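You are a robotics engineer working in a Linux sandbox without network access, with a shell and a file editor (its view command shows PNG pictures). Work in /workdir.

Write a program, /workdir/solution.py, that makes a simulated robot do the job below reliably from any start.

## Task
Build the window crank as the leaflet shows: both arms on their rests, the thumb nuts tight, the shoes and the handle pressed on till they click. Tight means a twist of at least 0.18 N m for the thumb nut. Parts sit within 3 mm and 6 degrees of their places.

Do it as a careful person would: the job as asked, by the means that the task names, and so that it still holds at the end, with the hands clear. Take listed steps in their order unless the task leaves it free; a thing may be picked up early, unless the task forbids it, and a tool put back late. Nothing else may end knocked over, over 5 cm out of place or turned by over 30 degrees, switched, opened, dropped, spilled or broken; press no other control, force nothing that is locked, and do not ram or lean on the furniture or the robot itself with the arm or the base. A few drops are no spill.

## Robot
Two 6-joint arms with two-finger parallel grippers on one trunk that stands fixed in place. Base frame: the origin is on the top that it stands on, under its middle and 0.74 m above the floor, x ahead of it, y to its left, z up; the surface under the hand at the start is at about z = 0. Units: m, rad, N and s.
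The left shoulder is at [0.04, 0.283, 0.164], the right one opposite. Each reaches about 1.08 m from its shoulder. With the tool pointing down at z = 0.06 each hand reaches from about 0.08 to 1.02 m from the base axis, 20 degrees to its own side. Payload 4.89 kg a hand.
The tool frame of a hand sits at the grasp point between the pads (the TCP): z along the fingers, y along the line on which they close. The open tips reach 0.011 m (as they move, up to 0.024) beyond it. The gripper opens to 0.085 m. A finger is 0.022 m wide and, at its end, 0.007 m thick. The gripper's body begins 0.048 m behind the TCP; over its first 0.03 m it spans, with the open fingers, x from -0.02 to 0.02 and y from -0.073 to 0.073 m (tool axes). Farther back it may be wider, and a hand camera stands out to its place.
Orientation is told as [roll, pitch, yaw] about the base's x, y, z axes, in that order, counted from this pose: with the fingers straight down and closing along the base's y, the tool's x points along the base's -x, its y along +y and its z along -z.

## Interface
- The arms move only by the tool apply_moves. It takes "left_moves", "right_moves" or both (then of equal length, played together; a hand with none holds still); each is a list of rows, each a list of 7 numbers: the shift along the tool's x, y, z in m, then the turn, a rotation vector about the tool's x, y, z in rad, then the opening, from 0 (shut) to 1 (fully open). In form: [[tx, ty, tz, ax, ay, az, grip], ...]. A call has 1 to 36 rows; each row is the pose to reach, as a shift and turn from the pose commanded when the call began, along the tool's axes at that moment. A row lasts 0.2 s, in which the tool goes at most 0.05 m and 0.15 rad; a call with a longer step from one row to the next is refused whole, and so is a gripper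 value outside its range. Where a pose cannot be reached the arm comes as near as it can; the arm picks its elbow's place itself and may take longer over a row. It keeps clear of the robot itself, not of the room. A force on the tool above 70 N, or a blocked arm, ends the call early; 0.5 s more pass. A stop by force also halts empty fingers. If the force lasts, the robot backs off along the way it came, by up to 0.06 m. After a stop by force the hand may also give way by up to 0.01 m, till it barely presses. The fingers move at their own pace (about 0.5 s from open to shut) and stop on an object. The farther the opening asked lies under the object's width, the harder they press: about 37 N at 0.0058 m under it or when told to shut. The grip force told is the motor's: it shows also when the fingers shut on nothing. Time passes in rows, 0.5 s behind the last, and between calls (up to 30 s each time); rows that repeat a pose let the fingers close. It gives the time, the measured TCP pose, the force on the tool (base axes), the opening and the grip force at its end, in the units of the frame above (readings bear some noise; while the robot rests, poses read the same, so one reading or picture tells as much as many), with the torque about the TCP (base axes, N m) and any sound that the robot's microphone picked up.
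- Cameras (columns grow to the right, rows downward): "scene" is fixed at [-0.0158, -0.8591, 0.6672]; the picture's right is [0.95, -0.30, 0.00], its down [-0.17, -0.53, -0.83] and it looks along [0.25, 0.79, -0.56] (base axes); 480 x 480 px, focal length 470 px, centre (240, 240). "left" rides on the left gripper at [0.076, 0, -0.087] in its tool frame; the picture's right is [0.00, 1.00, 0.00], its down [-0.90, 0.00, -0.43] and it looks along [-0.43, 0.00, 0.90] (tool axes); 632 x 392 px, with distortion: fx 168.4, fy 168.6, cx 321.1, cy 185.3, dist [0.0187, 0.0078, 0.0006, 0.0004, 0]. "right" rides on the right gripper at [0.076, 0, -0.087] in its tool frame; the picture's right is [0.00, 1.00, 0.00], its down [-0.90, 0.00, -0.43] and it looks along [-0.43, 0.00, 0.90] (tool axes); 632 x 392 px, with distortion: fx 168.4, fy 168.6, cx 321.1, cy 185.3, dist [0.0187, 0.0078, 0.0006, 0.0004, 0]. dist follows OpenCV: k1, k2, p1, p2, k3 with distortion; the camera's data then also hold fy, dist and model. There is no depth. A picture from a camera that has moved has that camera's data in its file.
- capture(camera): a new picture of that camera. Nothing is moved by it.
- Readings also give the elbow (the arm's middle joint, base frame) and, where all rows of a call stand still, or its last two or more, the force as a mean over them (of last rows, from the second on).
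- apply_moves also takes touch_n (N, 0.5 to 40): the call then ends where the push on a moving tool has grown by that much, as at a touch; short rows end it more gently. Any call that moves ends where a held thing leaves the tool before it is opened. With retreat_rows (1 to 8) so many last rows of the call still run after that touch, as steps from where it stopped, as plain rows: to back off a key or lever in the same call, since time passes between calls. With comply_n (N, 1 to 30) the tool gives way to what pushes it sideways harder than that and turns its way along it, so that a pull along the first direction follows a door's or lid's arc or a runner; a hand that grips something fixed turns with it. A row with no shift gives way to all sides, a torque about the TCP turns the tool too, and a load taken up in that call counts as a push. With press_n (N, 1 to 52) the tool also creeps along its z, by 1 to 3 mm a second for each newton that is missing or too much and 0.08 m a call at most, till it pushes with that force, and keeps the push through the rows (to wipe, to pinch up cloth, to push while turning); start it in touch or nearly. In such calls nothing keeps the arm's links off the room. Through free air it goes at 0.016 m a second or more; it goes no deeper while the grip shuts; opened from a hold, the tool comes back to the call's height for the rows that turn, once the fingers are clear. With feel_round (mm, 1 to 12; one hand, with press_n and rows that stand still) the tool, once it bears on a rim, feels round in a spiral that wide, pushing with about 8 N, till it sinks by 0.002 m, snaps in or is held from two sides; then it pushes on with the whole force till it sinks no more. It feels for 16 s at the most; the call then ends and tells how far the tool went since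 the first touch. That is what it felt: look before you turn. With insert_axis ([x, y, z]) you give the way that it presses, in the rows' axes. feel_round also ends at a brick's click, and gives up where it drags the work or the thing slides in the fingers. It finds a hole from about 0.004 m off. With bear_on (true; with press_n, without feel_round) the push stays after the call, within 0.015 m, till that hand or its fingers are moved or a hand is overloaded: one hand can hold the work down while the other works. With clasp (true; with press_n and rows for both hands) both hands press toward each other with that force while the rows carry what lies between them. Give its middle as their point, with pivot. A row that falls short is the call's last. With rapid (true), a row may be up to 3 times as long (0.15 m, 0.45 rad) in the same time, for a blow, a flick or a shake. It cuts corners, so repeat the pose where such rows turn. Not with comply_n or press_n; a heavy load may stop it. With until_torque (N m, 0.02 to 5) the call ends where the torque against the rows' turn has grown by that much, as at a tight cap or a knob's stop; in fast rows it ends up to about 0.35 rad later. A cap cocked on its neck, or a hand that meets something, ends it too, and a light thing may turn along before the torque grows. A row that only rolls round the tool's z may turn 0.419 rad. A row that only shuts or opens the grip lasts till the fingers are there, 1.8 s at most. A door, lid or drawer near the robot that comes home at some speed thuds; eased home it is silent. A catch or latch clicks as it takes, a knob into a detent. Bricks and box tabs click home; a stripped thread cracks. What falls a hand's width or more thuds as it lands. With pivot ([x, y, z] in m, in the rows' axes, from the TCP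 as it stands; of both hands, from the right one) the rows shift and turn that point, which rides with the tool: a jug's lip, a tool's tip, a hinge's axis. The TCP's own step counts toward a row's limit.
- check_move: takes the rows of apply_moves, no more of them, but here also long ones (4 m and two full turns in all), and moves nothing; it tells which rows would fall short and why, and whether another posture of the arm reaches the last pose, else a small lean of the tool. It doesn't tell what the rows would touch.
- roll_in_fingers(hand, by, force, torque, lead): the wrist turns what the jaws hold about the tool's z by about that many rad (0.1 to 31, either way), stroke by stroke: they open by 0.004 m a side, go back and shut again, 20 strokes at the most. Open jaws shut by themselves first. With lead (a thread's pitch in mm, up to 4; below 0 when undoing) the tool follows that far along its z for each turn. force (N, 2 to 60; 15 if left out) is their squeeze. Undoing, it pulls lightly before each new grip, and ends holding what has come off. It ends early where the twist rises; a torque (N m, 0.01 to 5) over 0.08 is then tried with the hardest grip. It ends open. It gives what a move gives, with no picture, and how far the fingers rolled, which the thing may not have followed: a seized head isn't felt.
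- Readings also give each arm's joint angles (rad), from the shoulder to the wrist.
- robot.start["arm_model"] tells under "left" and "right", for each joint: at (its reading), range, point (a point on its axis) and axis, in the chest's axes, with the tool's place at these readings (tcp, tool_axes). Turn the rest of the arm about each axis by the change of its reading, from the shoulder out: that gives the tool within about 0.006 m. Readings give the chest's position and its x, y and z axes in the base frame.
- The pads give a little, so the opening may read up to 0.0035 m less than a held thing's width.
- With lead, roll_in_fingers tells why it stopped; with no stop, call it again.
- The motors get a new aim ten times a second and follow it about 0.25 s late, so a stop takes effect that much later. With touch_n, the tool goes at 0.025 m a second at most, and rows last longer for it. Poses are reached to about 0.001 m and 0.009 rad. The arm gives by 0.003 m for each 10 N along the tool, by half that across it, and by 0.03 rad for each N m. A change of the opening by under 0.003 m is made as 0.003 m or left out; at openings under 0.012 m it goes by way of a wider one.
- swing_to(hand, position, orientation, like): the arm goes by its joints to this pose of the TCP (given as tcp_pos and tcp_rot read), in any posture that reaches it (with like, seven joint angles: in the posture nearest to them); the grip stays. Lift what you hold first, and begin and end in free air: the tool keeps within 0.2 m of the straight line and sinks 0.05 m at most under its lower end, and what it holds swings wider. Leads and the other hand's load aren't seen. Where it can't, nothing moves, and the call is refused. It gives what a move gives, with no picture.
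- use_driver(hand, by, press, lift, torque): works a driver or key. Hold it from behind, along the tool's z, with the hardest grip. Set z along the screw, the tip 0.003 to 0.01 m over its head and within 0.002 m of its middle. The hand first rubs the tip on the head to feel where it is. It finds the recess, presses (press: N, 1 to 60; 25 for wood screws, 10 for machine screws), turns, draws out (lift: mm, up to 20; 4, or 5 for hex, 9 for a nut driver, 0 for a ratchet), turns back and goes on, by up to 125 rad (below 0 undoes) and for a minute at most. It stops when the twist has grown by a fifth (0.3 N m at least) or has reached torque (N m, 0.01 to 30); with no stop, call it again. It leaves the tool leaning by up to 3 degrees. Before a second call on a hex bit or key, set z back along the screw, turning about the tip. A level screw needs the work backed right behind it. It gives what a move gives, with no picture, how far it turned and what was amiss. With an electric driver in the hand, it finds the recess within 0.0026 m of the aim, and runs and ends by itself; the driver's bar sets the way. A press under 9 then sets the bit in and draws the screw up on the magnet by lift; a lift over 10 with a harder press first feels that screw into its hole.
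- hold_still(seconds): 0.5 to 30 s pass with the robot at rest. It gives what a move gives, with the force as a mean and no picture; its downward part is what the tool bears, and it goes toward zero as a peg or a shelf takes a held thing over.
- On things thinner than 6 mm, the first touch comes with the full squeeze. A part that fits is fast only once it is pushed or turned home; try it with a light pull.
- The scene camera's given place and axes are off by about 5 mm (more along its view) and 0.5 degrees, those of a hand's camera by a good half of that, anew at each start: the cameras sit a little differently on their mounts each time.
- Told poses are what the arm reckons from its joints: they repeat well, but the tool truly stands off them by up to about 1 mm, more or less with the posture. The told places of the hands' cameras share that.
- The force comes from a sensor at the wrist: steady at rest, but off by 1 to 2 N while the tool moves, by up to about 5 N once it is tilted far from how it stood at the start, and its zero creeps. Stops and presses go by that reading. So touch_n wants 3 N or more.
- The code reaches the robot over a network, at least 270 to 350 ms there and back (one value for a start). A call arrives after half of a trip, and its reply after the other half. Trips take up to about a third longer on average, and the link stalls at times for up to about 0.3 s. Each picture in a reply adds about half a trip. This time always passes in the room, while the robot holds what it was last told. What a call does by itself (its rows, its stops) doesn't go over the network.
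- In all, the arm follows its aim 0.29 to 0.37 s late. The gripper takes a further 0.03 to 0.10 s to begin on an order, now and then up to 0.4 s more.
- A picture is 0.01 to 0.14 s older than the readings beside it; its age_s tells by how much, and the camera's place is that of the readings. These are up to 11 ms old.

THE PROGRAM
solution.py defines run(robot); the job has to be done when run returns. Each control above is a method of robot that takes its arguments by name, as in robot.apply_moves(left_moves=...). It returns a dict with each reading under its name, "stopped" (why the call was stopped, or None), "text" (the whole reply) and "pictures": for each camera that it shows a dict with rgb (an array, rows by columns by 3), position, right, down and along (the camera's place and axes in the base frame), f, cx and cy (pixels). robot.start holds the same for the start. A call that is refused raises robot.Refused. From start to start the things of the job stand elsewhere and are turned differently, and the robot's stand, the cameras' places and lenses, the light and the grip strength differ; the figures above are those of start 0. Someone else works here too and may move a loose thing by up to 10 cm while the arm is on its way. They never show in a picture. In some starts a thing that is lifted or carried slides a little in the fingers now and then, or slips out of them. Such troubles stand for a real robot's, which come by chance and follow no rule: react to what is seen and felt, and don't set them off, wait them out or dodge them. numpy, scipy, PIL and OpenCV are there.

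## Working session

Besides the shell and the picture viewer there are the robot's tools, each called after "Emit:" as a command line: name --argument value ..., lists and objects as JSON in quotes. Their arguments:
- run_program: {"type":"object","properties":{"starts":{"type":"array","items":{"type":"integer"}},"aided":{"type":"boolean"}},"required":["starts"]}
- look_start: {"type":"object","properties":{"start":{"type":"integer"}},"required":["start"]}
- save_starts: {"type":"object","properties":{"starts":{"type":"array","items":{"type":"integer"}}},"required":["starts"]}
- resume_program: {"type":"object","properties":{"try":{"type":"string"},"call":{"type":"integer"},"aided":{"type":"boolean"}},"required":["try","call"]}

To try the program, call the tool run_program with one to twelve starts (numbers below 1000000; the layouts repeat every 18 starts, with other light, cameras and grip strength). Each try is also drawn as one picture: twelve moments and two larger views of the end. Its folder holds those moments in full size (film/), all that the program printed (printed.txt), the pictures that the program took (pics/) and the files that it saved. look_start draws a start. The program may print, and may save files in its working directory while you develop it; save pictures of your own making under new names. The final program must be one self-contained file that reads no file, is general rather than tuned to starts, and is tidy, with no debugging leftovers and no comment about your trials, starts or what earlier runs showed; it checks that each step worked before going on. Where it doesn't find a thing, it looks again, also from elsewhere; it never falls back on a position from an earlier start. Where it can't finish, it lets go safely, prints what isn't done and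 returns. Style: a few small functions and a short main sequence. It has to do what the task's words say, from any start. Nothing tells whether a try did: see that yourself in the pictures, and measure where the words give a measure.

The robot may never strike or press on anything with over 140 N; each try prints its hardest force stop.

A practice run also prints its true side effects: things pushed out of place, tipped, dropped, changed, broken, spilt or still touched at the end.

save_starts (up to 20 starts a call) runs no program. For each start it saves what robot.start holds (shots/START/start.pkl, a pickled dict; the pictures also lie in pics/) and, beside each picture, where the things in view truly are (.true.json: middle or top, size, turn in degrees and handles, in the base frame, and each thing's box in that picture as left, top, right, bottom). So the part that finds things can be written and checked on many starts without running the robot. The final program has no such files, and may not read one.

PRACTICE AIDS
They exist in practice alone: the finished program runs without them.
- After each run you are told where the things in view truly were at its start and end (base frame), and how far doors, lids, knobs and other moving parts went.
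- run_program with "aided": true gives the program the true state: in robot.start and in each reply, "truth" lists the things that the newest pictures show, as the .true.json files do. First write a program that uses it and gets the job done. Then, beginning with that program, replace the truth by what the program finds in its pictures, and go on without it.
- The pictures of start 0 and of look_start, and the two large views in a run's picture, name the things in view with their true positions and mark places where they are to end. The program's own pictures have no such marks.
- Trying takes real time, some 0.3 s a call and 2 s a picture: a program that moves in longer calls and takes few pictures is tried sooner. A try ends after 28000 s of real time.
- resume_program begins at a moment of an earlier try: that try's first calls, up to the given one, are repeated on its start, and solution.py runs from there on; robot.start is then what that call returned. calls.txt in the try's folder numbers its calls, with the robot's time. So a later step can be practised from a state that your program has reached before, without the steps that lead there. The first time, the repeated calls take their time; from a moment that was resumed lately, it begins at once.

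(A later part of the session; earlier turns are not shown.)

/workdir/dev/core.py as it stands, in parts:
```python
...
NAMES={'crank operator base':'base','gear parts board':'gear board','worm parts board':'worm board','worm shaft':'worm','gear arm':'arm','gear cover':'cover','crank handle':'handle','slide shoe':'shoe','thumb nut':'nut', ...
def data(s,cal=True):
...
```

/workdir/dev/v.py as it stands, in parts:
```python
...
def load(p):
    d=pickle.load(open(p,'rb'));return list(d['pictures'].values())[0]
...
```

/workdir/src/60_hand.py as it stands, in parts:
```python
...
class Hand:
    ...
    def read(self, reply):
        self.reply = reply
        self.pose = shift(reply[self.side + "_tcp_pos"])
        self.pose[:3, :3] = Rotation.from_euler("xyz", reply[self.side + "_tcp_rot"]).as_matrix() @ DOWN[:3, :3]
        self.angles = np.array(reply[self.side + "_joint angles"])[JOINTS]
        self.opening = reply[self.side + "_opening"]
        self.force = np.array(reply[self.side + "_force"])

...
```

```bash
cd /workdir; cat src/40_view.py src/45_find.py
```

```text
# ---------------------------------------------------------------- pictures

MOUNT = frame([0.0762, 0, -0.0865], [-0.4305, 0, 0.9026], Y)
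TONES = np.array([[0.33, 0.34, 0.33], [1, -1, 0], [0.5, 0.5, -1]], np.float32)
MATERIALS = ("table", "wood", "brass", "grey", "white", "black")


def hues(rgb):
    """Brightness, redness and blueness, as logarithms."""
    r, g, b = np.log(cv2.GaussianBlur(rgb.astype(np.float32), (0, 0), 0.7) + 4).transpose(2, 0, 1)
    return g, r - g, b - g


def table_hue(rgb):
    """The greenest common hue of a picture; all other hues are taken against it."""
    _, red, blue = hues(rgb)
    steps = np.arange(-0.5, 0.3, 0.01)
    counts = cv2.GaussianBlur(np.histogram2d(red.ravel(), blue.ravel(), [steps, steps])[0], (0, 0), 1)
    best = np.argmax(counts * np.exp(-20 * np.maximum(steps[:-1, None], -0.22)))
    return steps[list(np.unravel_index(best, counts.shape))] + 0.005


def paint(rgb, table):
    """For each material, how much each pixel looks like it."""
    light, red, blue = hues(rgb)
    red, blue = red - np.float32(table[0]), blue - np.float32(table[1])

    def near(r, b, r_range, b_range):
        return np.exp(-((red - r) / r_range) ** 4 - ((blue - b) / b_range) ** 4)

    table, wood, grey = near(0, 0, 0.045, 0.07), near(0.35, -0.27, 0.14, 0.2), near(0.115, 0.03, 0.065, 0.14)
    ground = table + wood + np.float32(1e-3)
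    light = light - cv2.blur(light * ground, (41, 41)) / cv2.blur(ground, (41, 41))
    white = np.clip(0.5 + (light + 0.1) / 0.3, 0, 1)
    black = np.clip(0.5 - (light + 0.2) / 0.3, 0, 1) * near(0.11, 0.03, 0.09, 0.17)
    brass = np.clip(0.5 - (blue + 0.55) / 0.15, 0, 1)
    return dict(zip(MATERIALS, (table, wood, brass, grey, grey * white, black)))


def sample(image, pixels):
    return cv2.remap(image, np.atleast_3d(pixels).astype(np.float32), None, cv2.INTER_LINEAR)


class View:
    """A picture of a hand's camera. Blockers are the shapes, with their poses, that may hide things in it."""

    def __init__(self, picture, hand, blockers=(), balls=np.zeros((0, 4))):
        self.picture, self.hand, self.balls = picture, hand, balls
        self.tool = frame(picture["position"], picture["along"], picture["right"]) @ inv(MOUNT)
        self.blockers = [(gripper_shape(hand.opening), self.tool), *blockers]

    def slopes(self):
        tones = cv2.GaussianBlur(cv2.transform(self.picture["rgb"].astype(np.float32), TONES), (0, 0), 0.8)
        return np.dstack([cv2.Sobel(tones, -1, *way, scale=1 / 8) for way in ((1, 0), (0, 1))])

    def faint(self):
        """The slope that an edge needs to stand out from the grain."""
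        return 4 + 1.5 * np.median(np.abs(self.slopes[::3, ::3, 0]))

    def materials(self):
        return paint(self.picture["rgb"], self.hand.table_hue)

    @property
    def camera(self):
        return self.tool @ self.hand.mount

    @property
    def eye(self):
        return self.camera[:3, 3]

    def project(self, points):
        lens = self.picture
        x, y, z = np.moveaxis(carry(inv(self.camera), points), -1, 0)
        x, y = np.array([x, y]) / np.maximum(z, 1e-3)
        k1, k2, p1, p2, k3 = lens["dist"]
        r2 = np.minimum(x * x + y * y, 9)
        gain = 1 + r2 * (k1 + r2 * (k2 + r2 * k3))
        return np.stack([lens["f"] * (x * gain + 2 * p1 * x * y + p2 * (r2 + 2 * x * x)) + lens["cx"] - 0.5,
                         lens["fy"] * (y * gain + 2 * p2 * x * y + p1 * (r2 + 2 * y * y)) + lens["cy"] - 0.5], -1)

    def hidden_by(self, shape, T, points, margin):
        eye = self.eye
        rays, offset = points - eye, T[:3, 3] - eye
        sideways = offset @ offset - (rays @ offset) ** 2 / (rays * rays).sum(1)
        hidden = sideways < (shape.size + margin) ** 2
        hidden[hidden] = shape.hides(T, points[hidden], eye, margin).any(0)
        return hidden

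    def sees(self, points, border=3):
        """Which of the points are in the picture and not behind the robot or a blocker."""
        pixels = self.project(points)
        seen = ((pixels > border) & (pixels < np.array(self.picture["rgb"].shape[1::-1]) - 1 - border)).all(1)
        for shape, T in self.blockers:
            seen[seen] = ~self.hidden_by(shape, T, points[seen], 1.5 * MM)
        rays, spans = (points[seen] - self.eye).astype(np.float32), self.balls[:, :3] - self.eye
        far = np.linalg.norm(rays, axis=1, keepdims=True)
        grazing = np.sqrt(np.maximum((spans * spans).sum(1) - self.balls[:, 3] ** 2, 0))
        seen[seen] = ~((rays / far @ spans.T.astype(np.float32) > grazing) & (far > grazing - 0.03)).any(1)
        return seen

    def edges(self, shape, T, reach):
        """Looks for the shape's edges within reach pixels of where they should be. For each point: its place,
        the pixels that it moves across its edge for a shift, the pixels that it is off, and the edge's clarity."""
        points, tangents = shape.edges(T, self.eye)
        keep = self.sees(points, reach + 2)
        keep[keep] = ~shape.hides(T, points[keep], self.eye).any(0)
        points, tangents = points[keep], tangents[keep]
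        if not len(points):
            return points, points, np.zeros(0), np.zeros(0)
        pixels = self.project(points)
        rates = (self.project(points[:, None] + 1e-5 * np.eye(3)) - pixels[:, None]) / 1e-5
        normals = np.einsum("ni,nij->nj", tangents, rates) @ [[0, 1], [-1, 0]]
        normals /= np.linalg.norm(normals, axis=1, keepdims=True) + 1e-9
        offsets = np.arange(-reach - 0.5, reach + 0.6, 0.5)
        slopes = sample(self.slopes, pixels[:, None] + offsets[:, None] * normals[:, None])
        across = slopes[..., :3] * normals[:, None, :1] + slopes[..., 3:] * normals[:, None, 1:]
        strength = np.linalg.norm(across, axis=2)
        before, here, after = strength[:, :-2], strength[:, 1:-1], strength[:, 2:]
        peaks = np.where((here >= before) & (here >= after), here * np.exp(-(offsets[1:-1] / reach) ** 2), 0)
        best = np.arange(len(points)), peaks.argmax(1)
        before, here, after = before[best], here[best], after[best]
        misses = offsets[best[1] + 1] + np.clip(0.25 * (before - after) / np.minimum(before - 2 * here + after, -1e-6), -0.25, 0.25)
        square = np.minimum(here ** 2 / ((slopes[best[0], best[1] + 1] ** 2).sum(1) + 1e-6) / 0.8, 1)
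        clarity = (peaks[best] > 0) * square * here ** 2 / (here ** 2 + self.faint ** 2)
        return points, np.einsum("nij,nj->ni", rates, normals), misses, clarity

    def colouring(self, shape, T):
        """The share of the shape's inside that has its material's colour; None if it is mostly out of sight."""
        marks = np.array([[-0.55, 0, 0], [0.55, 0, 0], [0, -0.55, 0], [0, 0.55, 0], [0, 0, -0.55], [0, 0, 0.55]])
        points = np.concatenate([carry(T @ solid.place, marks * solid.half) for solid in shape.solids])
        seen = self.sees(points)
        pixels = self.project(points).reshape(-1, 1, len(marks), 2)
        shares = np.concatenate([sample(self.materials[s.material], p)[0] for s, p in zip(shape.solids, pixels)])
        weights = np.repeat([np.prod(np.sort(solid.half)[1:]) for solid in shape.solids], len(marks))
        return np.average(shares[seen], weights=weights[seen]) if weights[seen].sum() > 0.4 * weights.sum() else None


def fit(shape, start, views, leeway, reaches=(4, 2.5, 1.5, 1.5), axes=np.eye(3), calibrate=False):
    """The pose near start at which the shape's edges lie on those of the views. Leeway is how far it may be off
    along and about the axes, in mm and degrees. With calibrate the camera's mount is corrected as well."""
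    T, hand = start, views[0].hand
    scale = np.repeat([MM, DEG], 3)
    prior = np.zeros((12, 12))
    prior[:6, :6] = np.kron(np.eye(2), axes.T) / (np.array(leeway) * scale)[:, None]
    prior[6:, 6:] = np.diag(1 / (np.array([3, 3, 4, 0.4, 0.4, 0.4]) * scale))
    count = 12 if calibrate else 6
    for reach in reaches:
        rows, misses, weights = [], [], []
        for view in views:
            points, rates, miss, clarity = view.edges(shape, T, reach)
            R = view.camera[:3, :3]
            rows.append(np.c_[rates, np.cross(points - T[:3, 3], rates), -rates @ R, -np.cross(points - view.eye, rates) @ R])
            misses.append(miss)
            weights.append(clarity * min(1, 60 / max(len(miss), 1)) / 0.4 ** 2)
        rows, misses, weights = np.concatenate(rows)[:, :count], np.concatenate(misses), np.concatenate(weights)
        stiffness = (prior.T @ prior)[:count, :count]
        strain = np.r_[difference(T, start), difference(inv(MOUNT) @ hand.mount, np.eye(4))][:count]
        step = np.zeros(count)
        for _ in range(4):
            weighted = rows.T * (weights / (1 + ((misses - rows @ step) * 3 / reach) ** 2))
            step = np.linalg.solve(weighted @ rows + stiffness, weighted @ misses - stiffness @ strain)
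        T = nudged(T, step[:6])
        if calibrate:
            hand.mount = hand.mount @ nudged(np.eye(4), step[6:])
    return T


def support(shape, T, views):
    """For each edge point in sight, from 0 to 1, how well the views bear it out."""
    found = [view.edges(shape, T, 1.5) for view in views]
    return np.concatenate([clarity * np.exp(-(misses / 0.8) ** 2) for _, _, misses, clarity in found])


def evidence(shape, T, views):
    return (support(shape, T, views) - 0.35).sum()


# ---------------------------------------------------------------- finding things

PITCH = 2 * MM
GROUND = np.stack(np.meshgrid(np.arange(-0.04, 0.66, PITCH), np.arange(-1, 1, PITCH), 0, indexing="ij"), -1)[:, :, 0]
# The height of each kind's origin as it usually lies, and the height of the outline that it shows from above.
HEIGHTS = {"base": (0, 64), "leaflet": (0, 5), "gear board": (0, 9), "worm": (25, 25), "arm": (21, 25), "cover": (7, 25),
           "handle": (18, 18), "bushing": (12, 13), "shoe": (12, 12), "nut": (15, 15)}
LEAFLET_FOOT = Shape("grey").box((-210, 210), (0, 24), (0, 1)).made_of("any").box((-215, 215), (24, 50), (0, 1))


@functools.cache
def stencils(kind):
    """Filters, one per material, that answer to the kind's top view, for each way that it may lie;
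    also their stride on the ground grid and their radius."""
    shape = LEAFLET_FOOT if kind == "leaflet" else SHAPES[kind]
    middle = (shape.skin.min(0) + shape.skin.max(0)) / 2 * [1, 1, 0]
    stride = 1 if kind in STOCK else 3
    radius = int(np.linalg.norm((shape.skin - middle)[:, :2], axis=1).max() / PITCH / stride) + 7
    steps = np.arange(-radius, radius + 1) * PITCH * stride
    points = np.stack(np.meshgrid(steps, steps, -1, indexing="ij"), -1).reshape(-1, 3)
    found = []
    for lie in [shift(-middle), turn(np.pi * Y) @ shift(-middle)][:2 if kind == "handle" else 1]:
        labels, filters = np.full(len(points), "", object), {}
        for solid, hidden in zip(shape.solids, shape.hides(lie, points, 1e3 * Z, 0)):
            labels[hidden] = solid.material
        for material in set(labels) - {"", "any"}:
            inside = (labels == material).reshape(len(steps), -1)
            gaps = cv2.distanceTransform((~inside).astype(np.uint8), cv2.DIST_L2, 5)
            around = (gaps > 1.5 / stride) & (gaps < 1.5 + 4 / stride) & (labels != "any").reshape(gaps.shape)
            filters[material] = (inside / inside.sum() - around / around.sum()).astype(np.float32)
        for yaw in [0] if kind in ROUND else range(0, 360, 6 if kind in STOCK else 3):
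            spin = cv2.getRotationMatrix2D((radius, radius), yaw, 1)
            found.append((turn(yaw * DEG * Z) @ lie, {m: cv2.warpAffine(f, spin, f.shape) / len(filters) for m, f in filters.items()}))
    return found, stride, steps[-1]


def window(centre, radius):
    return tuple(slice(max(0, int((c - radius - low) / PITCH)), max(1, int((c + radius - low) / PITCH)))
                 for c, low in zip(centre[:2], GROUND[0, 0]))


def top_view(view, points, known):
    """The materials that the view shows at a grid of points, and where it shows them rather than the known things."""
    rays = points.reshape(-1, 3) - view.eye
    seen = view.sees(view.eye + rays)
    for thing in known:
        seen[seen] = ~view.hidden_by(thing.shape, thing.pose, view.eye - rays[seen] * view.eye[2] / rays[0, 2], 3 * MM)
    seen, pixels = seen.reshape(points.shape[:2]), view.project(points)
    return {name: np.where(seen, sample(image, pixels), np.float32(0.3)) for name, image in view.materials.items()}, seen


def sighting(kind, view, known, centre, radius):
    """The pose within radius of centre at which the view looks most like the kind, after its score from 0 to 1."""
    origin, face = np.array(HEIGHTS[kind]) * MM
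    lies, stride, rim = stencils(kind)
    points = GROUND[window(centre, radius + rim)][::stride, ::stride] + face * Z
    if min(points.shape) == 0:
        return 0, None
    maps, _ = top_view(view, points, [thing for thing in known if "board" not in thing.kind])
    allowed = np.linalg.norm((points - centre)[..., :2], axis=2) < radius
    best = 0, None
    for lie, filters in lies:
        scores = allowed * sum(cv2.filter2D(maps[m] - 0.3, -1, f, borderType=cv2.BORDER_CONSTANT) for m, f in filters.items())
        if scores.max() > best[0]:
            best = scores.max(), shift(points.reshape(-1, 3)[scores.argmax()] + (origin - face) * Z) @ lie
    return best


def meeting_point(views, points):
    """The point nearest to the rays from each view's eye through its point."""
    squares = [np.eye(3) - np.outer(*[unit(point - view.eye)] * 2) for view, point in zip(views, points)]
    return np.linalg.solve(sum(squares) + 1e-3 * np.eye(3), sum(S @ p for S, p in zip(squares, points)) + 1e-3 * points[0])


def measure(kind, views, sighted):
    """The full pose of a part, however it leans, from close views and the poses at which they sighted it."""
    shape, middle = SHAPES[kind], middle_of(kind)
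    centre = meeting_point(views, [carry(T, middle) for T in sighted])
    tilts = (25, 55, 90, 125, 155, 180) if kind in ROUND else (14,)
    turns = [np.zeros(3)] + [tilt * DEG * heading(a) for tilt in tilts for a in np.arange(0, 360, 360 if tilt == 180 else 30) * DEG]
    lies = [shift(-carry(T, middle)) @ T for T in sighted[:1 if kind in ROUND else None]]
    poses = [shift(centre) @ turn(vector) @ lie for lie in lies for vector in turns]
    for reaches, kept in (((5, 3), 8), ((3, 2, 1.5, 1.5), 1)):
        poses = [fit(shape, T, views, (4, 4, 4, 15, 15, 15), reaches) for T in poses]
        poses = sorted(poses, key=lambda T: -evidence(shape, T, views))[:kept]
    return poses[0]
```

```bash
cd /workdir; cat src/50_arm.py src/60_hand.py src/70_cell.py
```

```text
# ---------------------------------------------------------------- the arms' reach

DOWN = np.diag([-1.0, 1.0, -1.0, 1.0])
JOINTS = [0, 1, 3, 4, 5, 6]
PARKS = [np.array([pan, -0.3, 1.0, 0.7, np.pi / 2, 0.0]) for pan in (-0.7, 0.0, 0.55)]
HAND_BALLS = np.array([[0, 0, -0.085, 0.04], [0, 0.038, -0.07, 0.03], [0, -0.038, -0.07, 0.03],
                       [0.082, 0, -0.099, 0.032], [0.05, 0, -0.12, 0.025]])


def upright(position, yaw=0.0):
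    """A tool pose with the fingers straight down."""
    return shift(position) @ turn(yaw * Z) @ DOWN


def balls_along(a, b, radius, count):
    return np.c_[np.linspace(a, b, count), np.full(count, radius)]


def ball_gap(a, b):
    return (np.linalg.norm(a[:, None, :3] - b[None, :, :3], axis=2) - a[:, None, 3] - b[None, :, 3]).min()


class Arm:
    """The links of one arm. The left one is reckoned as the mirror image of a right one."""

    def __init__(self, start, side):
        model = start["arm_model"][side]
        self.mirror = np.diag([1.0, -1.0 if side == "left" else 1.0, 1.0, 1.0])
        points = carry(self.mirror, np.array(model["point"])[JOINTS] + start["chest position"])
        tcp = carry(self.mirror, np.add(model["tcp"], start["chest position"]))
        across = heading(model["at"][0] + np.pi / 2)
        flat = points - np.outer(points @ across, across)
        link = unit(carry(self.mirror, model["axis"][5]))
        self.root = points[0]
        self.offsets = (points - self.root) @ across
        self.upper, self.fore = np.linalg.norm(flat[2:4] - flat[1:3], axis=1)
        self.wrist = abs((points[5] - points[4]) @ link)
        self.tool = np.linalg.norm(np.cross(tcp - points[4], link))
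        self.limits = np.array(model["range"])[JOINTS] + [0.04, -0.04]

    def solve(self, T):
        """The joint angles for a tool pose, elbow up; None if it is out of reach."""
        T = self.mirror @ T @ self.mirror
        z = T[:3, 2]
        centre = T[:3, 3] - self.tool * z - self.root
        radius = np.hypot(*centre[:2])
        if radius < self.offsets[4] + 0.02:
            return None
        pan = np.arctan2(centre[1], centre[0]) - np.arcsin(self.offsets[4] / radius)
        forward, across = heading(pan), heading(pan + np.pi / 2)
        if abs(z @ across) > 0.93:
            return None
        link = unit(np.cross(z, across))
        out, up = (centre - self.wrist * link) @ np.c_[forward, Z]
        bend = (out ** 2 + up ** 2 - self.upper ** 2 - self.fore ** 2) / (2 * self.upper * self.fore)
        if abs(bend) > 0.97:
            return None
        bend = np.arccos(bend)
        lift = np.arctan2(out, up) - np.arctan2(self.fore * np.sin(bend), self.upper + self.fore * np.cos(bend))
        nod = lift + bend + np.arctan2(link[2], link @ forward)
        roll = np.arctan2(T[:3, 1] @ link, -T[:3, 0] @ link)
        angles = np.array([pan, lift, bend, nod, np.arccos(z @ across), roll])
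        return angles if ((self.limits[:, 0] < angles) & (angles < self.limits[:, 1])).all() else None

    def chain(self, angles):
        """The tool pose at these angles, and balls that fill the arm's root, its forearm and its hand."""
        pan, lift, bend, nod, swing, roll = angles
        forward, across = heading(pan), heading(pan + np.pi / 2)
        upper, fore, link = (np.sin(a) * forward + np.cos(a) * Z
                             for a in (lift, lift + bend, lift + bend - nod + np.pi / 2))
        z = np.cos(swing) * across + np.sin(swing) * np.cross(across, link)
        elbow = self.root + self.upper * upper
        wrist = elbow + self.fore * fore + self.offsets[3] * across
        knuckle = wrist + (self.offsets[4] - self.offsets[3]) * across
        centre = knuckle + self.wrist * link
        T = frame(centre + self.tool * z, z, -link) @ turn(roll * Z)
        side = self.offsets[1] * across
        root = np.r_[balls_along(self.root - 0.15 * Z, self.root + 0.02 * Z, 0.066, 5),
                     balls_along(self.root, self.root + 1.1 * side, 0.062, 4),
                     balls_along(self.root + side, elbow + side, 0.055, 10)]
        forearm = np.r_[balls_along(elbow + 1.1 * side, elbow, 0.062, 4), balls_along(elbow, wrist, 0.045, 10)]
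        hand = np.r_[balls_along(wrist - 0.02 * across, knuckle, 0.042, 4),
                     balls_along(knuckle - 0.02 * link, centre, 0.042, 4),
                     balls_along(centre - 0.02 * z, centre + 0.14 * z, 0.04, 5),
                     np.c_[carry(T, HAND_BALLS[:, :3]), HAND_BALLS[:, 3]]]
        return (self.mirror @ T @ self.mirror, *(balls @ self.mirror for balls in (root, forearm, hand)))


# ---------------------------------------------------------------- the hands

FULL = 0.085


class Trouble(Exception):
    """A step went wrong or cannot be done as things stand."""


def tip_reach(opening):
    """How far the finger tips stand beyond the TCP: they swing forward as they shut."""
    return np.sqrt(0.0575 ** 2 - (opening / 2 - 0.0057) ** 2) - 0.033


@functools.lru_cache(64)
def finger_points(opening):
    """Points on the skin of both fingers, in the tool frame."""
    pad = [(x, y, z) for x in (-11, -5.5, 0, 5.5, 11) for y in (0, 7) for z in (0, 6, 12, 20, 28, 37)]
    back = [(x, y, z) for x in (-8, 0, 8) for y, z in ((11, 9), (15, 17), (20, 26), (26, 36), (32, 46), (34, 58))]
    points = np.array(pad + back) * MM * [1, 1, -1] + [0, opening / 2, tip_reach(opening)]
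    return np.r_[points, points * [1, -1, 1]]


def gripper_shape(opening):
    s, tip, inner = Shape(), tip_reach(opening) / MM, opening / 2 / MM
    for k in (-1, 1):
        s.box((-11, 11), (k * (inner + 1.5), k * (inner + 7)), (tip - 38, tip - 1.5))
        s.box((-8, 8), (k * (inner + 5), k * (inner + 13)), (tip - 45, tip - 7))
        s.box((-20, 20), (k * (inner - 8), k * (inner + 34)), (-90, tip - 42))
    return s.box((-38, 38), (-75, 75), (-140, -50))


def steps_needed(poses, step):
    gaps = np.array([difference(b, a) for a, b in zip(poses, poses[1:])])
    return max(np.linalg.norm(gaps[:, :3], axis=1).max() / step, np.linalg.norm(gaps[:, 3:], axis=1).max() / 0.13)


def straight(start, goal, step=0.04):
    count = max(1, int(np.ceil(steps_needed([start, goal], step))))
    return [nudged(start, difference(goal, start) * k / count) for k in range(1, count + 1)]


class Hand:
    def __init__(self, robot, side):
        self.robot, self.side = robot, side
        self.arm = Arm(robot.start, side)
        self.mount = np.eye(4)
        self.load = None
        self.gap = FULL
        self.read(robot.start)
        self.aim = self.pose

    def read(self, reply):
        self.reply = reply
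        self.pose = shift(reply[self.side + "_tcp_pos"])
        self.pose[:3, :3] = Rotation.from_euler("xyz", reply[self.side + "_tcp_rot"]).as_matrix() @ DOWN[:3, :3]
        self.angles = np.array(reply[self.side + "_joint angles"])[JOINTS]
        self.opening = reply[self.side + "_opening"]
        self.force = np.array(reply[self.side + "_force"])

    def follow(self, poses, **options):
        """Runs the poses as rows. Returns why the arm stopped, if it did."""
        for first in range(0, len(poses), 36):
            steps = [inv(self.aim) @ T for T in poses[first:first + 36]]
            rows = [[*map(float, T[:3, 3]), *map(float, rotvec(T)), float(self.gap / FULL)] for T in steps]
            self.read(self.robot.apply_moves(**{self.side + "_moves": rows}, **options))
            aim = self.aim @ steps[-1]
            error = difference(self.pose, aim)
            if self.reply["stopped"] or "press_n" in options or np.linalg.norm(error[:3]) > 3 * MM:
                self.aim = self.pose
            else:
                self.aim = nudged(aim, error * np.repeat([1.0 if distance(aim, self.aim) > 0.04 else 0.4, 0.3], 3))
            if self.reply["stopped"]:
                return self.reply["stopped"]
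        return None

    def glide(self, goal, step=0.04, **options):
        return self.follow(straight(self.aim, goal, step), **options)

    def settle(self, goal, within=0.3 * MM):
        """Goes to the pose, and tries again while the joints' friction leaves the tool off it."""
        for _ in range(6):
            self.glide(goal)
            if distance(self.pose, goal) < within:
                break

    def set_gap(self, gap):
        self.gap = float(np.clip(gap, 0, FULL))
        self.follow([self.aim])

    def look(self):
        return View(self.robot.capture(camera=self.side)["pictures"][self.side], self)


# ---------------------------------------------------------------- the workplace and ways through it

SKY = 0.17
MAST = np.r_[balls_along([0, 0, 0.03], [0, 0, 0.08], 0.06, 2), balls_along([0.04, 0, 0.09], [-0.08, 0, 0.09], 0.035, 4),
             balls_along([-0.01, 0, 0.1], [-0.2, 0, 1.0], 0.04, 16)]


class Thing:
    def __init__(self, kind, pose):
        self.kind, self.pose = kind, pose
        self.shape = SHAPES[kind]
        self.placed = False

    @property
    def at(self):
        return self.pose[:3, 3]


class Cell:
    def __init__(self, robot):
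        self.hands = [Hand(robot, side) for side in ("left", "right")]
        self.things = []
        self.dice = np.random.default_rng(0)

    def other(self, hand):
        return self.hands[hand is self.hands[0]]

    def all(self, kind):
        return [thing for thing in self.things if thing.kind == kind]

    def room(self, balls, but=()):
        """How far the balls keep from the table and from the known things."""
        least = (balls[:, 2] - balls[:, 3]).min()
        for thing in self.things:
            near = balls[np.linalg.norm(balls[:, :3] - thing.at, axis=1) - balls[:, 3] < thing.shape.size + 0.03]
            if len(near) and thing not in but:
                least = min(least, (thing.shape.clearance(thing.pose, near[:, :3]) - near[:, 3]).min())
        return least

    def clear(self, hand, angles, others, gap=None, margin=6 * MM, but=()):
        """Whether the arm at these angles is clear of the room, of itself and of the other arm in one of its postures."""
        if angles is None:
            return False
        T, root, forearm, front = hand.arm.chain(angles)
        points = finger_points(hand.opening if gap is None else gap)
        if hand.load and gap is None:
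            points = np.r_[points, carry(hand.load.pose, hand.load.shape.skin)]
        fingers = np.c_[carry(T, points), np.zeros(len(points))]
        tool = np.r_[front[-10:], fingers[::9]]
        if ball_gap(root, np.r_[front, tool]) < 0.028 or ball_gap(forearm, tool) < 0.02:
            return False
        moving = np.r_[root[9:], forearm, front]
        if ball_gap(MAST, np.r_[moving, tool]) < 0.025:
            return False
        if self.room(moving) < 8 * MM or self.room(fingers, but) < margin:
            return False
        arm = self.other(hand).arm
        return not others or any(ball_gap(np.r_[moving, tool], np.concatenate(arm.chain(q)[1:])) > 0.028 for q in others)

    def reaches(self, hand, T, **how):
        return all(self.clear(hand, hand.arm.solve(shift(lift * Z) @ T), PARKS, **how) for lift in (0, 0.04, 0.08))

    def rise(self, hand, T, others):
        """Rows from T straight up towards the travelling height, as far as they are clear."""
        rows = straight(T, shift((SKY + 0.03 - T[2, 3]) * Z) @ T, 0.035) if T[2, 3] < SKY + 0.02 else []
        return list(itertools.takewhile(lambda T: self.clear(hand, hand.arm.solve(T), others, margin=0), rows))

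    def sweep(self, hand, stations, others):
        """Rows that go by the joints through the stations, high except near both ends. None if they are not clear."""
        ends = [hand.arm.chain(q)[0][:3, 3] for q in (stations[0], stations[-1])]
        rows = []
        for a, b in zip(stations, stations[1:]):
            count = int(10 * steps_needed([hand.arm.chain(q)[0] for q in np.linspace(a, b, 11)], 0.042)) + 1
            for q in np.linspace(a, b, count + 1)[1:]:
                rows.append(hand.arm.chain(q)[0])
                x, y, z = rows[-1][:3, 3]
                floor = min([SKY] + [end[2] - 0.015 + 0.4 * np.hypot(x - end[0], y - end[1]) for end in ends])
                if z < floor or not self.clear(hand, q, others, margin=3 * MM):
                    return None
        return rows

    def route(self, hand, goal, others):
        """Rows to the goal: up, across and down, with detours where needed. None if no clear way is found."""
        start, end = hand.arm.solve(hand.aim), hand.arm.solve(goal)
        if not self.clear(hand, end, others, margin=3 * MM):
            return None
        if start is None:
            start = hand.angles
        rows = distance(hand.aim, goal) < 0.12 and self.sweep(hand, [start, end], others)
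        if rows:
            return rows
        up, down = self.rise(hand, hand.aim, others), self.rise(hand, goal, others)
        start, end = (hand.arm.solve(rows[-1]) if rows else q for rows, q in ((up, start), (down, end)))
        for attempt in range(150):
            detour = []
            for share in np.sort(self.dice.random(min(2, -(-attempt // 40)))):
                T = hand.arm.chain(start + share * (end - start))[0]
                detour.append(hand.arm.solve(shift(self.dice.normal([0.02, 0, 0.06], [0.07, 0.09, 0.06])) @ T))
            rows = all(q is not None for q in detour) and self.sweep(hand, [start, *detour, end], others)
            if rows:
                return up + rows + down[-2::-1] + [goal]
        return None

    def drive(self, hand, rows):
        if hand.follow(rows):
            raise Trouble(f"the {hand.side} hand was stopped on its way: {hand.reply['stopped']}")

    def park(self, hand, parks=PARKS):
        for park in parks:
            rows = self.route(hand, hand.arm.chain(park)[0], [self.other(hand).angles])
            if rows:
                self.drive(hand, rows)
                return True
        return False

    def travel(self, hand, goal, then=()):
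        """Takes the hand to the goal, after the other arm has made room for it and for the poses to follow."""
        other = self.other(hand)

        def way(posture):
            poses = [hand.arm.solve(T) for T in then]
            if all(q is not None and ball_gap(*(np.concatenate(arm.chain(angles)[1:]) for arm, angles in
                                                ((hand.arm, q), (other.arm, posture)))) > 0.028 for q in poses):
                return self.route(hand, goal, [posture])

        for last in (False, True):
            rows = way(other.angles)
            if rows:
                return self.drive(hand, rows)
            for park in PARKS:
                rows = way(park)
                if rows and self.park(other, [park]):
                    return self.drive(hand, rows)
            if last or not self.park(hand):
                raise Trouble(f"there is no clear way for the {hand.side} hand")

    def viewpoint(self, point, reach, hands=None, unlike=(), ray=22 * DEG):
        """A hand and a tool pose that show the point from this far, from another side than the given views."""
        options = []
        for hand, yaw, lean in itertools.product(hands or self.hands, np.arange(0, 360, 20) * DEG, (0, -20, 20, -40)):
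            T = turn(yaw * Z) @ turn(lean * DEG * Y) @ DOWN
            sight = T[:3, :3] @ [-np.sin(ray), 0, np.cos(ray)]
            T = shift(point - reach * sight) @ T @ shift(-MOUNT[:3, 3])
            angles = hand.arm.solve(T)
            if angles is not None:
                alike = sum(max(0, 0.6 - angle_between(sight, point - view.eye)) for view in unlike)
                options.append((8 * alike + abs(lean) / 25 + 0.15 * np.abs(angles - hand.angles).sum(), hand, T))
        for _, hand, T in sorted(options, key=lambda option: option[0]):
            if self.reaches(hand, T, margin=12 * MM):
                return hand, T
        return None, None

    def look_at(self, point, reach, hands=None, unlike=(), **how):
        for further in (0, 0.03, 0.07, 0.15):
            hand, T = self.viewpoint(point, reach + further, hands, unlike, **how)
            if hand:
                self.travel(hand, T)
                return hand.look()
        raise Trouble(f"no hand can look at {np.round(point, 3)}")
```

```bash
cd /workdir; cat dev/core.py dev/tmeasure.py dev/collect.py dev/fake.py; cat py; cat /tmp/t.py; ls runs runs/008_start27 shots/0 | head -80
```

```text
import gc,glob,pickle,sys,time,types
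for f in sorted(glob.glob('/workdir/src/*.py')): exec(compile(open(f).read(),f,'exec'))
NAMES={'crank operator base':'base','gear parts board':'gear board','worm parts board':'worm board','worm shaft':'worm','gear arm':'arm','gear cover':'cover','crank handle':'handle','slide shoe':'shoe','thumb nut':'nut','bushing':'bushing','leaflet':'leaflet'}
def data(s,cal=True):
    gc.collect()
    d=pickle.load(open(glob.glob(f'/workdir/runs/00[78]_start{s}/data.pkl')[0],'rb'))
    H={k:types.SimpleNamespace(side=k,mount=MOUNT.copy(),arm=Arm(d['start'],k),table_hue=None) for k in('left','right')}
    for e in d['log']:
        h=H[e['side']];h.opening=e['opening']
        if h.table_hue is None: h.table_hue=table_hue(e['pic']['rgb'])
        B=[]
        for g,q in zip(H.values(),e['angles']): B+=g.arm.chain(q)[1:3 if g is h else 4]
        e['v']=View(e['pic'],h,balls=np.concatenate(B)+[0,0,0,.012])
    d['H']=H;d['get']=lambda k:[t for t in d['truth'] if NAMES.get(t['name'])==k]
    d['views']=lambda tag,side=None:[e['v'] for e in d['log'] if e['tag']==tag and side in(None,e['side'])]
    b=d['get']('base')[0];d['B']=shift(*b['centre'][:2],0)@turn(b['yaw']*DEG*Z)
    if cal:
        for k,h in H.items(): h.base=fit(SHAPES['base'],d['B'],d['views']('cal',k),(5,5,.5,.1,.1,2),(6,4,3,2,1.5,1.5),calibrate=True)
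    return d
def draw(v,items,P,w,h,z,gain=None):
    rgb=v.picture['rgb'];gain=gain or min(2,110/np.median(rgb[:200]))
    u0=np.round(v.project(np.array(P,float))-[w/2,h/2]);M=np.array([[1/z,0,u0[0]],[0,1/z,u0[1]]])
    im=np.clip(cv2.warpAffine(rgb,M,(int(w*z),int(h*z)),flags=cv2.INTER_CUBIC|cv2.WARP_INVERSE_MAP)*float(gain),0,255).astype(np.uint8)
    for sh,T in items:
        Q=v.edges(sh,T,1.5)[0]
        for q in (v.project(Q)-u0)*z:
            if abs(q).max()<5000: cv2.circle(im,(int(q[0]*8),int(q[1]*8)),6,(255,0,255),-1,16,3)
    return im[::-1,::-1].copy()
def grid(ims,n):
    ims=list(ims)
    while len(ims)%n: ims.append(ims[0]*0)
    return np.vstack([np.hstack(ims[i:i+n]) for i in range(0,len(ims),n)])
def save(n,im): cv2.imwrite(n,np.ascontiguousarray(im[...,::-1]) if im.ndim==3 else im)
np.set_printoptions(suppress=True,linewidth=170,precision=2)
exec(open('/workdir/dev/core.py').read())
ims=[]
for s in map(int,sys.argv[1:]):
    d=data(s);o=[];t0=time.time()
    for t in d['truth']:
        kind=NAMES.get(t['name']);vs=d['views']((t['name'],tuple(t['centre'])))
        if not vs: continue
        c=np.array(t['centre']);S=[sighting(kind,v,[],c,.03) for v in vs]
        if min(x[0] for x in S)<.3: o.append(f'{kind[:3]} MISS {S[0][0]:.2f} {S[1][0]:.2f}|');continue
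        T=measure(kind,vs,[x[1] for x in S]);sh=SHAPES[kind]
        m=carry(T,middle_of(kind) if kind!='nut' else [0,0,-.003]);tilt=angle_between(T[:3,2],Z)/DEG
        tt=t['tilt'] if kind not in('worm','handle') else 0
        e=min(abs(tilt-tt),abs(180-tilt-tt)) if kind in('bushing','handle') else abs(tilt-tt)
        if kind=='worm': e=abs(90-angle_between(T[:3,1],Z)/DEG)
        sup=support(sh,T,vs).mean();col=min(v.colouring(sh,T) or 0 for v in vs)
        bad=e>5 or np.linalg.norm(m-c)>.0035 or sup<.3 or col<.5
        o.append(f"{'*' if bad else ''}{kind[0]}{tt} {e:.0f},{np.linalg.norm(m-c)*1e3:.1f},{sup:.2f},{col:.1f}|".replace('0.','.'))
        if bad:
            for v in vs:
                w=50 if kind in ROUND else 170;im=draw(v,[(sh,T)],c,w,w,170/w);cv2.putText(im,f'{s} {kind} {tt} {tilt:.0f}',(2,12),0,.4,(255,255,0));ims.append(im)
    print(s,*o,round(time.time()-t0))
if ims: save('/tmp/a%s.png'%sys.argv[1],grid(ims,8))
import pickle
MOUNT=frame([0.0762,0,-0.0865],[-0.4305,0,0.9026],Y)
LOG=[];TRUTH={}
class View:
    def __init__(s,pic,hand): s.eye=pic['position'];s.d=dict(pic=pic,side=hand.side,opening=hand.opening,pose=hand.pose,angles=[h.angles for h in CELL.hands]);LOG.append(s.d)
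    def tag(s,t): s.d['tag']=t;return s
SHAPES={'base':Shape().box((-180,180),(-45,45),(0,90),False).box((-40,40),(-5,5),(0,113),False),'leaflet':Shape(),'low':Shape().box((-80,80),(-40,40),(0,36),False),'faucet':Shape().box((-150,150),(-60,60),(0,142),False)}
for i in range(13): SHAPES['leaflet'].box((-210,210),(-96+i*10.3,130),(0,20.4*(i+1)),False)
class Rec:
    def __init__(s,r): s.r=r;s.start=r.start;s.note(r.start)
    def note(s,d):
        for t in d.get('truth') or []: TRUTH[(t['name'],tuple(t['centre']))]=t
    def __getattr__(s,n):
        def f(**k):
            d=getattr(s.r,n)(**k);s.note(d);return d
        return f
def run(robot):
    global CELL
    robot=Rec(robot);cell=CELL=Cell(robot);L,R=cell.hands
    try:
        for h in cell.hands:
            h.glide(shift(-0.03,0,max(0,.36-h.pose[2,3]))@h.pose)
        for h in cell.hands:
            sg=1 if h is L else -1
            for p in ((.37,.17,.34),(.37,.55,.34)):
                cell.travel(h,upright([p[0],sg*p[1],p[2]]));h.look().tag('survey')
            cell.park(h)
        T=list(TRUTH.values())
        get=lambda n:[t for t in T if t['name']==n]
        at=lambda t:shift(t['centre'][0],t['centre'][1],0)@turn(t['yaw']*DEG*Z)
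        b=get('crank operator base')[0];B=at(b)
        cell.things=[Thing('base',B)]+[Thing('leaflet',at(t)) for t in get('leaflet')]+[Thing('low',at(t)) for t in get('gear arm')+get('gear cover')]+[Thing('faucet',at(t)) for t in get('faucet body')]
        for h in cell.hands:
            vs=[]
            for k in range(4): vs.append(cell.look_at(B[:3,3]+0.08*Z,(0.2,0.17,0.17,0.17)[k],[h],vs,ray=25*DEG).tag('cal'))
            cell.park(h)
        for n in ('gear parts board','worm parts board'):
            if not get(n): continue
            t=get(n)[0];vs=[]
            for y in (-70,70): vs.append(cell.look_at(carry(at(t),[0,y*MM,0.01]),0.27,None,vs,ray=10*DEG).tag('board'))
        T=list(TRUTH.values())
        for n in ('bushing','slide shoe','gear arm','worm shaft','gear cover','thumb nut','crank handle'):
            for t in get(n):
                vs=[]
                for k in range(2):
                    v=cell.look_at(np.array(t['centre']),0.19 if n in('gear arm','gear cover') else 0.145,[h for h in cell.hands if h.side==vs[0].d['side']] if vs else None,vs)
                    vs.append(v.tag((n,tuple(t['centre']))))
    finally:
        pickle.dump(dict(log=LOG,truth=list(TRUTH.values()),start=robot.start),open('data.pkl','wb'))
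        print(len(LOG),len(TRUTH))
# kinematic stand-in for the robot, to shake out plain bugs before a real try
import pickle,sys,json,numpy as np,time
ns={};exec(open('/workdir/solution.py').read(),ns);globals().update(ns)
class Fake:
    def __init__(s,k):
        s.start=pickle.load(open(f'/workdir/shots/{k}/start.pkl','rb'))
        s.start['truth']=[t for c in('scene','left','right') for t in json.load(open(f'/workdir/shots/{k}/pics/000_{c}.true.json'))['things']]
        s.h={x:Hand(s,x) for x in('left','right')};s.d=dict(s.start);s.n=0
    def apply_moves(s,**k):
        for x,h in s.h.items():
            if x+'_moves' in k:
                prev=np.eye(4)
                for r in k[x+'_moves']:
                    T=shift(r[:3])@turn(r[3:6]);d=difference(T,prev);prev=T;s.n+=1
                    assert np.linalg.norm(d[:3])<.05 and np.linalg.norm(d[3:])<.15,d
                h.pose=h.pose@T;q=h.arm.solve(h.pose)
                s.d[x+'_tcp_pos']=h.pose[:3,3];s.d[x+'_tcp_rot']=Rotation.from_matrix((h.pose@DOWN)[:3,:3]).as_euler('xyz');s.d[x+'_joint angles']=np.insert(q,2,0)
        return dict(s.d)
    def capture(s,camera): return {'pictures':{camera:{'position':carry(s.h[camera].pose,MOUNT[:3,3])}}}
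for k in map(int,sys.argv[1:]):
    t=time.time();f=Fake(k);ns['LOG'].clear();ns['TRUTH'].clear()
    try: run(f)
    except (Trouble,IndexError) as e: print('ERR',repr(e))
    print(k,'rows',f.n,round(time.time()-t,1))
#!/bin/bash
ulimit -v 3000000; export OPENBLAS_NUM_THREADS=1 OMP_NUM_THREADS=1; exec timeout ${T:-500} python3 -u "$@"
exec(open('/workdir/dev/core.py').read())
ims=[]
for s in map(int,sys.argv[1:]):
    t=time.time();d=data(s);vs=d['views']('survey');known=[];o=[]
    def best(kind,views,radius=.36):
        c=[(*sighting(kind,v,known,v.eye+[.03,0,0],radius),v) for v in views];return max(c,key=lambda c:c[0])
    def rep(kind,sc,T,k2=None):
        m=carry(T,middle_of(kind));g=[t for k in(k2 or [kind]) for t in d['get'](k)]
        e=min([np.linalg.norm(m[:2]-t['centre'][:2]) for t in g] or [9])*1e3
        o.append(f"{kind[:4]} {sc:.2f}/{e:.0f}")
    for kind,n in(('base',1),('leaflet',2),('gear board',3)):
        for i in range(n):
            sc,T,v=best(kind,vs)
            if T is None: continue
            T=fit(SHAPES[kind],T,vs,(8,8,.1,.1,.1,3),(4,3,2));rep(kind,sc,T,['gear board','worm board'] if 'board' in kind else None)
            th=Thing(kind,T)
            if 'board' in kind: th.kind='x'
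            if i<(2 if 'board' in kind else 1): known.append(th)
    B=[k for k in known if k.kind=='x'];known=[k for k in known if k.kind!='x']
    vs=d['views']('board')
    for kind,n in STOCK.items():
        for i in range(n+1):
            sc,T,v=best(kind,vs,.2)
            if T is None: continue
            if i==n:
                if sc>.45: im=draw(v,[(k.shape,k.pose) for k in known]+[(SHAPES[kind],T)],carry(T,middle_of(kind)),110,100,2.5);cv2.putText(im,f'{s} {kind} {sc:.2f}',(2,12),0,.45,(255,255,0));ims.append(im)
                o.append(f'({sc:.2f})');continue
            if kind not in ROUND: T=fit(SHAPES[kind],T,[v],(5,5,1,1,1,4),(4,3,2))
            rep(kind,sc,T);known.append(Thing(kind,T))
    print(s,*o,round(time.time()-t))
save('/tmp/a%s.png'%sys.argv[1],grid(ims,5))
runs:
002_start1
003_start0
004_start0
005_start0
006_start0
007_start18
007_start19
007_start20
007_start21
007_start22
007_start23
007_start24
007_start25
007_start26
008_start27
008_start28
008_start29
008_start30
008_start31
008_start32
008_start33
008_start34
008_start35

runs/008_start27:
calls.txt
data.pkl
film
film.png
pics
printed.txt
solution.py

shots/0:
pics
start.pkl
```

View /workdir/start0/pics/000_scene.png

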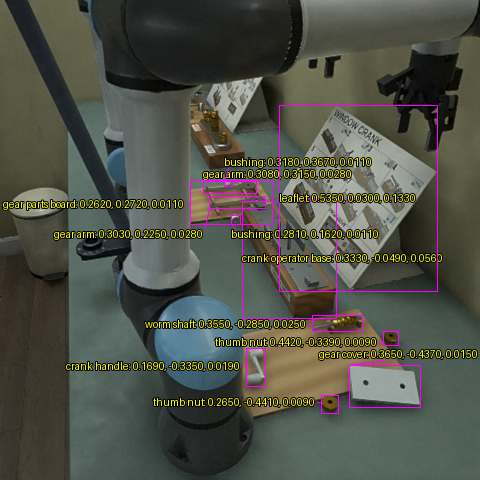

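```bash
cd /workdir; cat > /tmp/l.py <<'E'
exec(open('/workdir/dev/core.py').read())
for s in range(18,36):
    d=pickle.load(open(glob.glob(f'/workdir/runs/00[78]_start{s}/data.pkl')[0],'rb'))
    o=[]
    for n,k in NAMES.items():
        for t in d['truth']:
            if t['name']==n:
                c=np.array(t['centre'])*1e3
                if k in ROUND: o.append(f"{k[:2]}({c[0]:.0f},{c[1]:.0f},{c[2]:.0f},t{t['tilt']})")
                else: o.append(f"{k[:1]+k[-3:]}({c[0]:.0f},{c[1]:.0f},y{t['yaw']}"+(f",t{t['tilt']}" if k in('cover','handle') else '')+")")
    print(s%18,*o)
print([t for t in d['truth'] if t['name'] in('crank handle','crank operator base')])
E
./py /tmp/l.py; ls pics /tmp/*.png | head -50
```

```text
0 base(333,-49,y-90.0) gard(262,272,y-93.0) ward(280,-335,y-90.0) worm(355,-285,y-90.0) aarm(308,315,y177.0) aarm(303,225,y177.0) cver(365,-437,y161.0,t17) hdle(169,-335,y-21.0,t90) sh(129,294,16,t0) sh(120,190,16,t0) nu(265,-441,9,t0) nu(442,-339,9,t0) bu(281,162,11,t90) bu(318,367,11,t36) bu(233,132,11,t90) bu(225,121,11,t90) llet(535,30,y-89.0)
1 base(321,15,y-91.0) gard(310,336,y-94.0) ward(330,-285,y-90.0) worm(405,-235,y-90.0) aarm(356,378,y176.0) aarm(350,288,y176.0) cver(305,-285,y-90.0,t0) hdle(219,-286,y-20.0,t90) sh(236,425,16,t0) sh(468,326,7,t0) nu(473,-334,18,t0) nu(176,-353,10,t11) bu(229,221,6,t0) bu(361,429,11,t38) llet(590,20,y-90.0)
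2 base(360,-48,y-89.0) gard(330,275,y-90.0) ward(330,-335,y-90.0) worm(405,-285,y-90.0) aarm(373,320,y-180.0) aarm(373,230,y-180.0) cver(343,-440,y11.0,t19) hdle(219,-335,y-20.0,t90) sh(230,306,16,t0) sh(215,193,16,t0) nu(462,-232,9,t0) nu(400,-345,18,t0) bu(265,358,15,t0) bu(189,380,6,t0) llet(590,-30,y-90.0)
3 base(315,111,y-122.0) gard(322,416,y-91.0) ward(330,-185,y-90.0) worm(405,-135,y-90.0) aarm(366,461,y179.0) aarm(365,371,y179.0) cver(305,-185,y-90.0,t0) hdle(219,-186,y-21.0,t90) sh(203,528,7,t0) sh(159,332,9,t86) nu(272,-269,18,t0) nu(424,-273,18,t0) bu(324,529,6,t0) bu(259,418,15,t0) llet(593,119,y-89.0)
4 base(316,18,y-107.0) gard(330,325,y-90.0) ward(330,-285,y-90.0) worm(405,-235,y-90.0) aarm(373,370,y180.0) aarm(373,280,y180.0) cver(305,-285,y-90.0,t0) hdle(219,-286,y-20.0,t90) sh(492,293,7,t0) sh(221,357,16,t0) nu(398,-274,18,t0) nu(263,-385,10,t10) bu(407,430,6,t0) bu(489,353,6,t0) llet(594,12,y-91.0)
5 base(331,11,y77.0) gard(330,325,y-90.0) ward(330,-285,y-90.0) worm(405,-235,y-90.0) aarm(373,370,y-180.0) aarm(373,280,y-180.0) cver(325,-342,y-110.0,t0) hdle(219,-286,y-21.0,t90) sh(202,411,16,t0) sh(211,242,16,t0) nu(484,-365,12,t57) nu(409,-281,18,t0) bu(365,228,11,t39) bu(192,355,15,t0) llet(590,20,y-90.0)
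6 base(347,22,y-91.0) gard(330,325,y-90.0) ward(330,-285,y-90.0) worm(405,-235,y-90.0) aarm(373,370,y180.0) aarm(373,280,y180.0) cver(298,-229,y89.0,t0) hdle(219,-286,y-19.0,t90) sh(368,222,9,t86) sh(197,414,16,t0) nu(425,-295,18,t0) nu(290,-384,10,t11) bu(308,430,6,t0) bu(170,243,6,t0) llet(595,38,y-90.0)
7 base(351,-76,y-85.0) gard(330,225,y-90.0) ward(330,-385,y-90.0) worm(405,-335,y-90.0) aarm(373,270,y-180.0) aarm(373,180,y-180.0) cver(305,-385,y-90.0,t0) hdle(219,-385,y-20.0,t90) sh(222,230,16,t0) sh(160,195,7,t180) nu(491,-347,9,t0) nu(207,-274,13,t90) bu(267,157,15,t0) bu(182,329,6,t0) llet(588,-62,y-90.0)
8 base(329,23,y-90.0) gard(330,325,y-90.0) ward(323,-307,y-97.0) worm(403,-267,y-97.0) aarm(373,370,y-180.0) aarm(373,280,y-180.0) cver(322,-384,y-1.0,t0) hdle(212,-293,y-28.0,t90) sh(164,272,9,t86) sh(274,425,7,t0) nu(409,-320,18,t0) nu(397,-188,9,t0) bu(187,327,15,t0) bu(169,406,11,t90) llet(590,20,y-90.0)
9 base(259,44,y137.0) gard(277,369,y-83.0) ward(280,-285,y-90.0) worm(355,-235,y-90.0) aarm(315,419,y-173.0) aarm(326,330,y-173.0) cver(255,-285,y-90.0,t0) hdle(169,-286,y-20.0,t90) sh(203,277,16,t0) sh(155,311,16,t0) nu(191,-351,18,t0) nu(217,-186,12,t52) bu(180,411,15,t0) bu(202,349,15,t0) llet(542,28,y-89.0) llet(544,1030,y-90.0)
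10 base(371,-82,y-91.0) gard(328,220,y-90.0) ward(330,-385,y-90.0) worm(405,-335,y-90.0) aarm(371,266,y-180.0) aarm(371,176,y-180.0) cver(305,-385,y-90.0,t0) hdle(219,-386,y-20.0,t90) sh(271,329,7,t0) sh(259,229,16,t0) nu(237,-491,9,t0) nu(376,-491,9,t0) bu(190,123,11,t40) bu(167,312,11,t90) llet(594,-88,y-91.0)
11 base(386,-65,y-87.0) gard(330,225,y-90.0) ward(326,-394,y-91.0) worm(402,-346,y-91.0) aarm(373,270,y180.0) aarm(373,180,y180.0) cver(324,-441,y-118.0,t0) hdle(215,-392,y-21.0,t90) sh(188,174,16,t0) sh(171,272,7,t0) nu(220,-315,18,t0) nu(330,-295,12,t51) bu(247,181,15,t0) bu(263,333,6,t0) bu(253,233,15,t0) bu(257,270,15,t0) llet(590,-80,y-90.0)
12 base(417,30,y-89.0) gard(388,369,y-80.0) ward(330,-285,y-90.0) worm(405,-235,y-90.0) aarm(423,421,y-170.0) aarm(439,332,y-170.0) cver(312,-321,y93.0,t0) hdle(219,-286,y-20.0,t90) sh(304,222,7,t0) sh(263,342,16,t0) nu(441,-175,13,t90) nu(486,-392,9,t0) bu(291,390,15,t0) bu(170,300,6,t0) llet(593,19,y-89.0)
13 base(297,-338,y-93.0) gard(280,-25,y-90.0) ward(265,-642,y-94.0) worm(343,-597,y-94.0) aarm(323,20,y-180.0) aarm(323,-70,y-180.0) cver(126,-737,y-15.0,t4) hdle(154,-636,y-25.0,t90) sh(121,-107,7,t0) sh(134,78,9,t86) nu(371,-739,18,t0) nu(395,-641,18,t0) bu(442,-62,6,t0) bu(383,-128,6,t0) llet(541,-338,y-89.0) llet(543,680,y-90.0)
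14 base(396,30,y-81.0) gard(330,325,y-90.0) ward(330,-285,y-90.0) worm(405,-235,y-90.0) aarm(373,370,y-180.0) aarm(373,280,y-180.0) cver(419,-381,y86.0,t8) hdle(219,-285,y-21.0,t90) sh(270,424,7,t0) sh(218,217,9,t86) nu(328,-371,18,t0) nu(266,-384,11,t50) bu(337,432,6,t0) bu(176,389,11,t31) llet(590,18,y-89.0)
15 base(322,-71,y-75.0) gard(280,225,y-90.0) ward(280,-385,y-90.0) worm(355,-335,y-90.0) aarm(323,270,y-180.0) aarm(323,180,y-180.0) cver(257,-331,y-96.0,t0) hdle(169,-386,y-19.0,t90) sh(219,180,16,t0) sh(125,174,11,t38) nu(440,-365,9,t0) nu(257,-417,18,t0) bu(216,332,6,t0) bu(121,247,6,t0) llet(540,-80,y-90.0)
16 base(364,-20,y-93.0) gard(330,275,y-90.0) ward(314,-329,y-87.0) worm(386,-274,y-87.0) aarm(373,320,y180.0) aarm(373,230,y180.0) cver(199,-438,y8.0,t19) hdle(203,-335,y-17.0,t90) sh(223,218,16,t0) sh(176,236,7,t0) nu(410,-308,18,t0) nu(276,-293,18,t0) bu(204,164,6,t0) bu(178,361,11,t38) llet(594,-15,y-90.0)
17 base(336,15,y-115.0) gard(304,348,y-79.0) ward(313,-283,y-91.0) worm(389,-234,y-91.0) aarm(338,400,y-169.0) aarm(356,312,y-169.0) cver(468,-332,y-4.0,t8) hdle(202,-282,y-21.0,t90) sh(244,344,16,t0) sh(213,225,7,t0) nu(460,-392,9,t0) nu(332,-363,18,t0) bu(250,263,15,t0) bu(170,307,15,t0) llet(581,-50,y-89.0)
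[{'name': 'crank operator base', 'centre': [0.336, 0.015, 0.056], 'size': [0.36, 0.09, 0.113], 'yaw': -115.0, 'tilt': 0, 'foot_top_z': [0.0, 0.113]}, {'name': 'crank handle', 'centre': [0.202, -0.282, 0.019], 'size': [0.019, 0.072, 0.046], 'yaw': -21.0, 'tilt': 90, 'foot_top_z': [0.009, 0.028]}]
/tmp/a.png
/tmp/a18.png
/tmp/a27.png
/tmp/a31.png
/tmp/b.png
/tmp/bushing.png
/tmp/c.png
/tmp/m0.png
/tmp/m1.png
/tmp/slide_shoe.png
/tmp/thumb_nut.png

pics:
```

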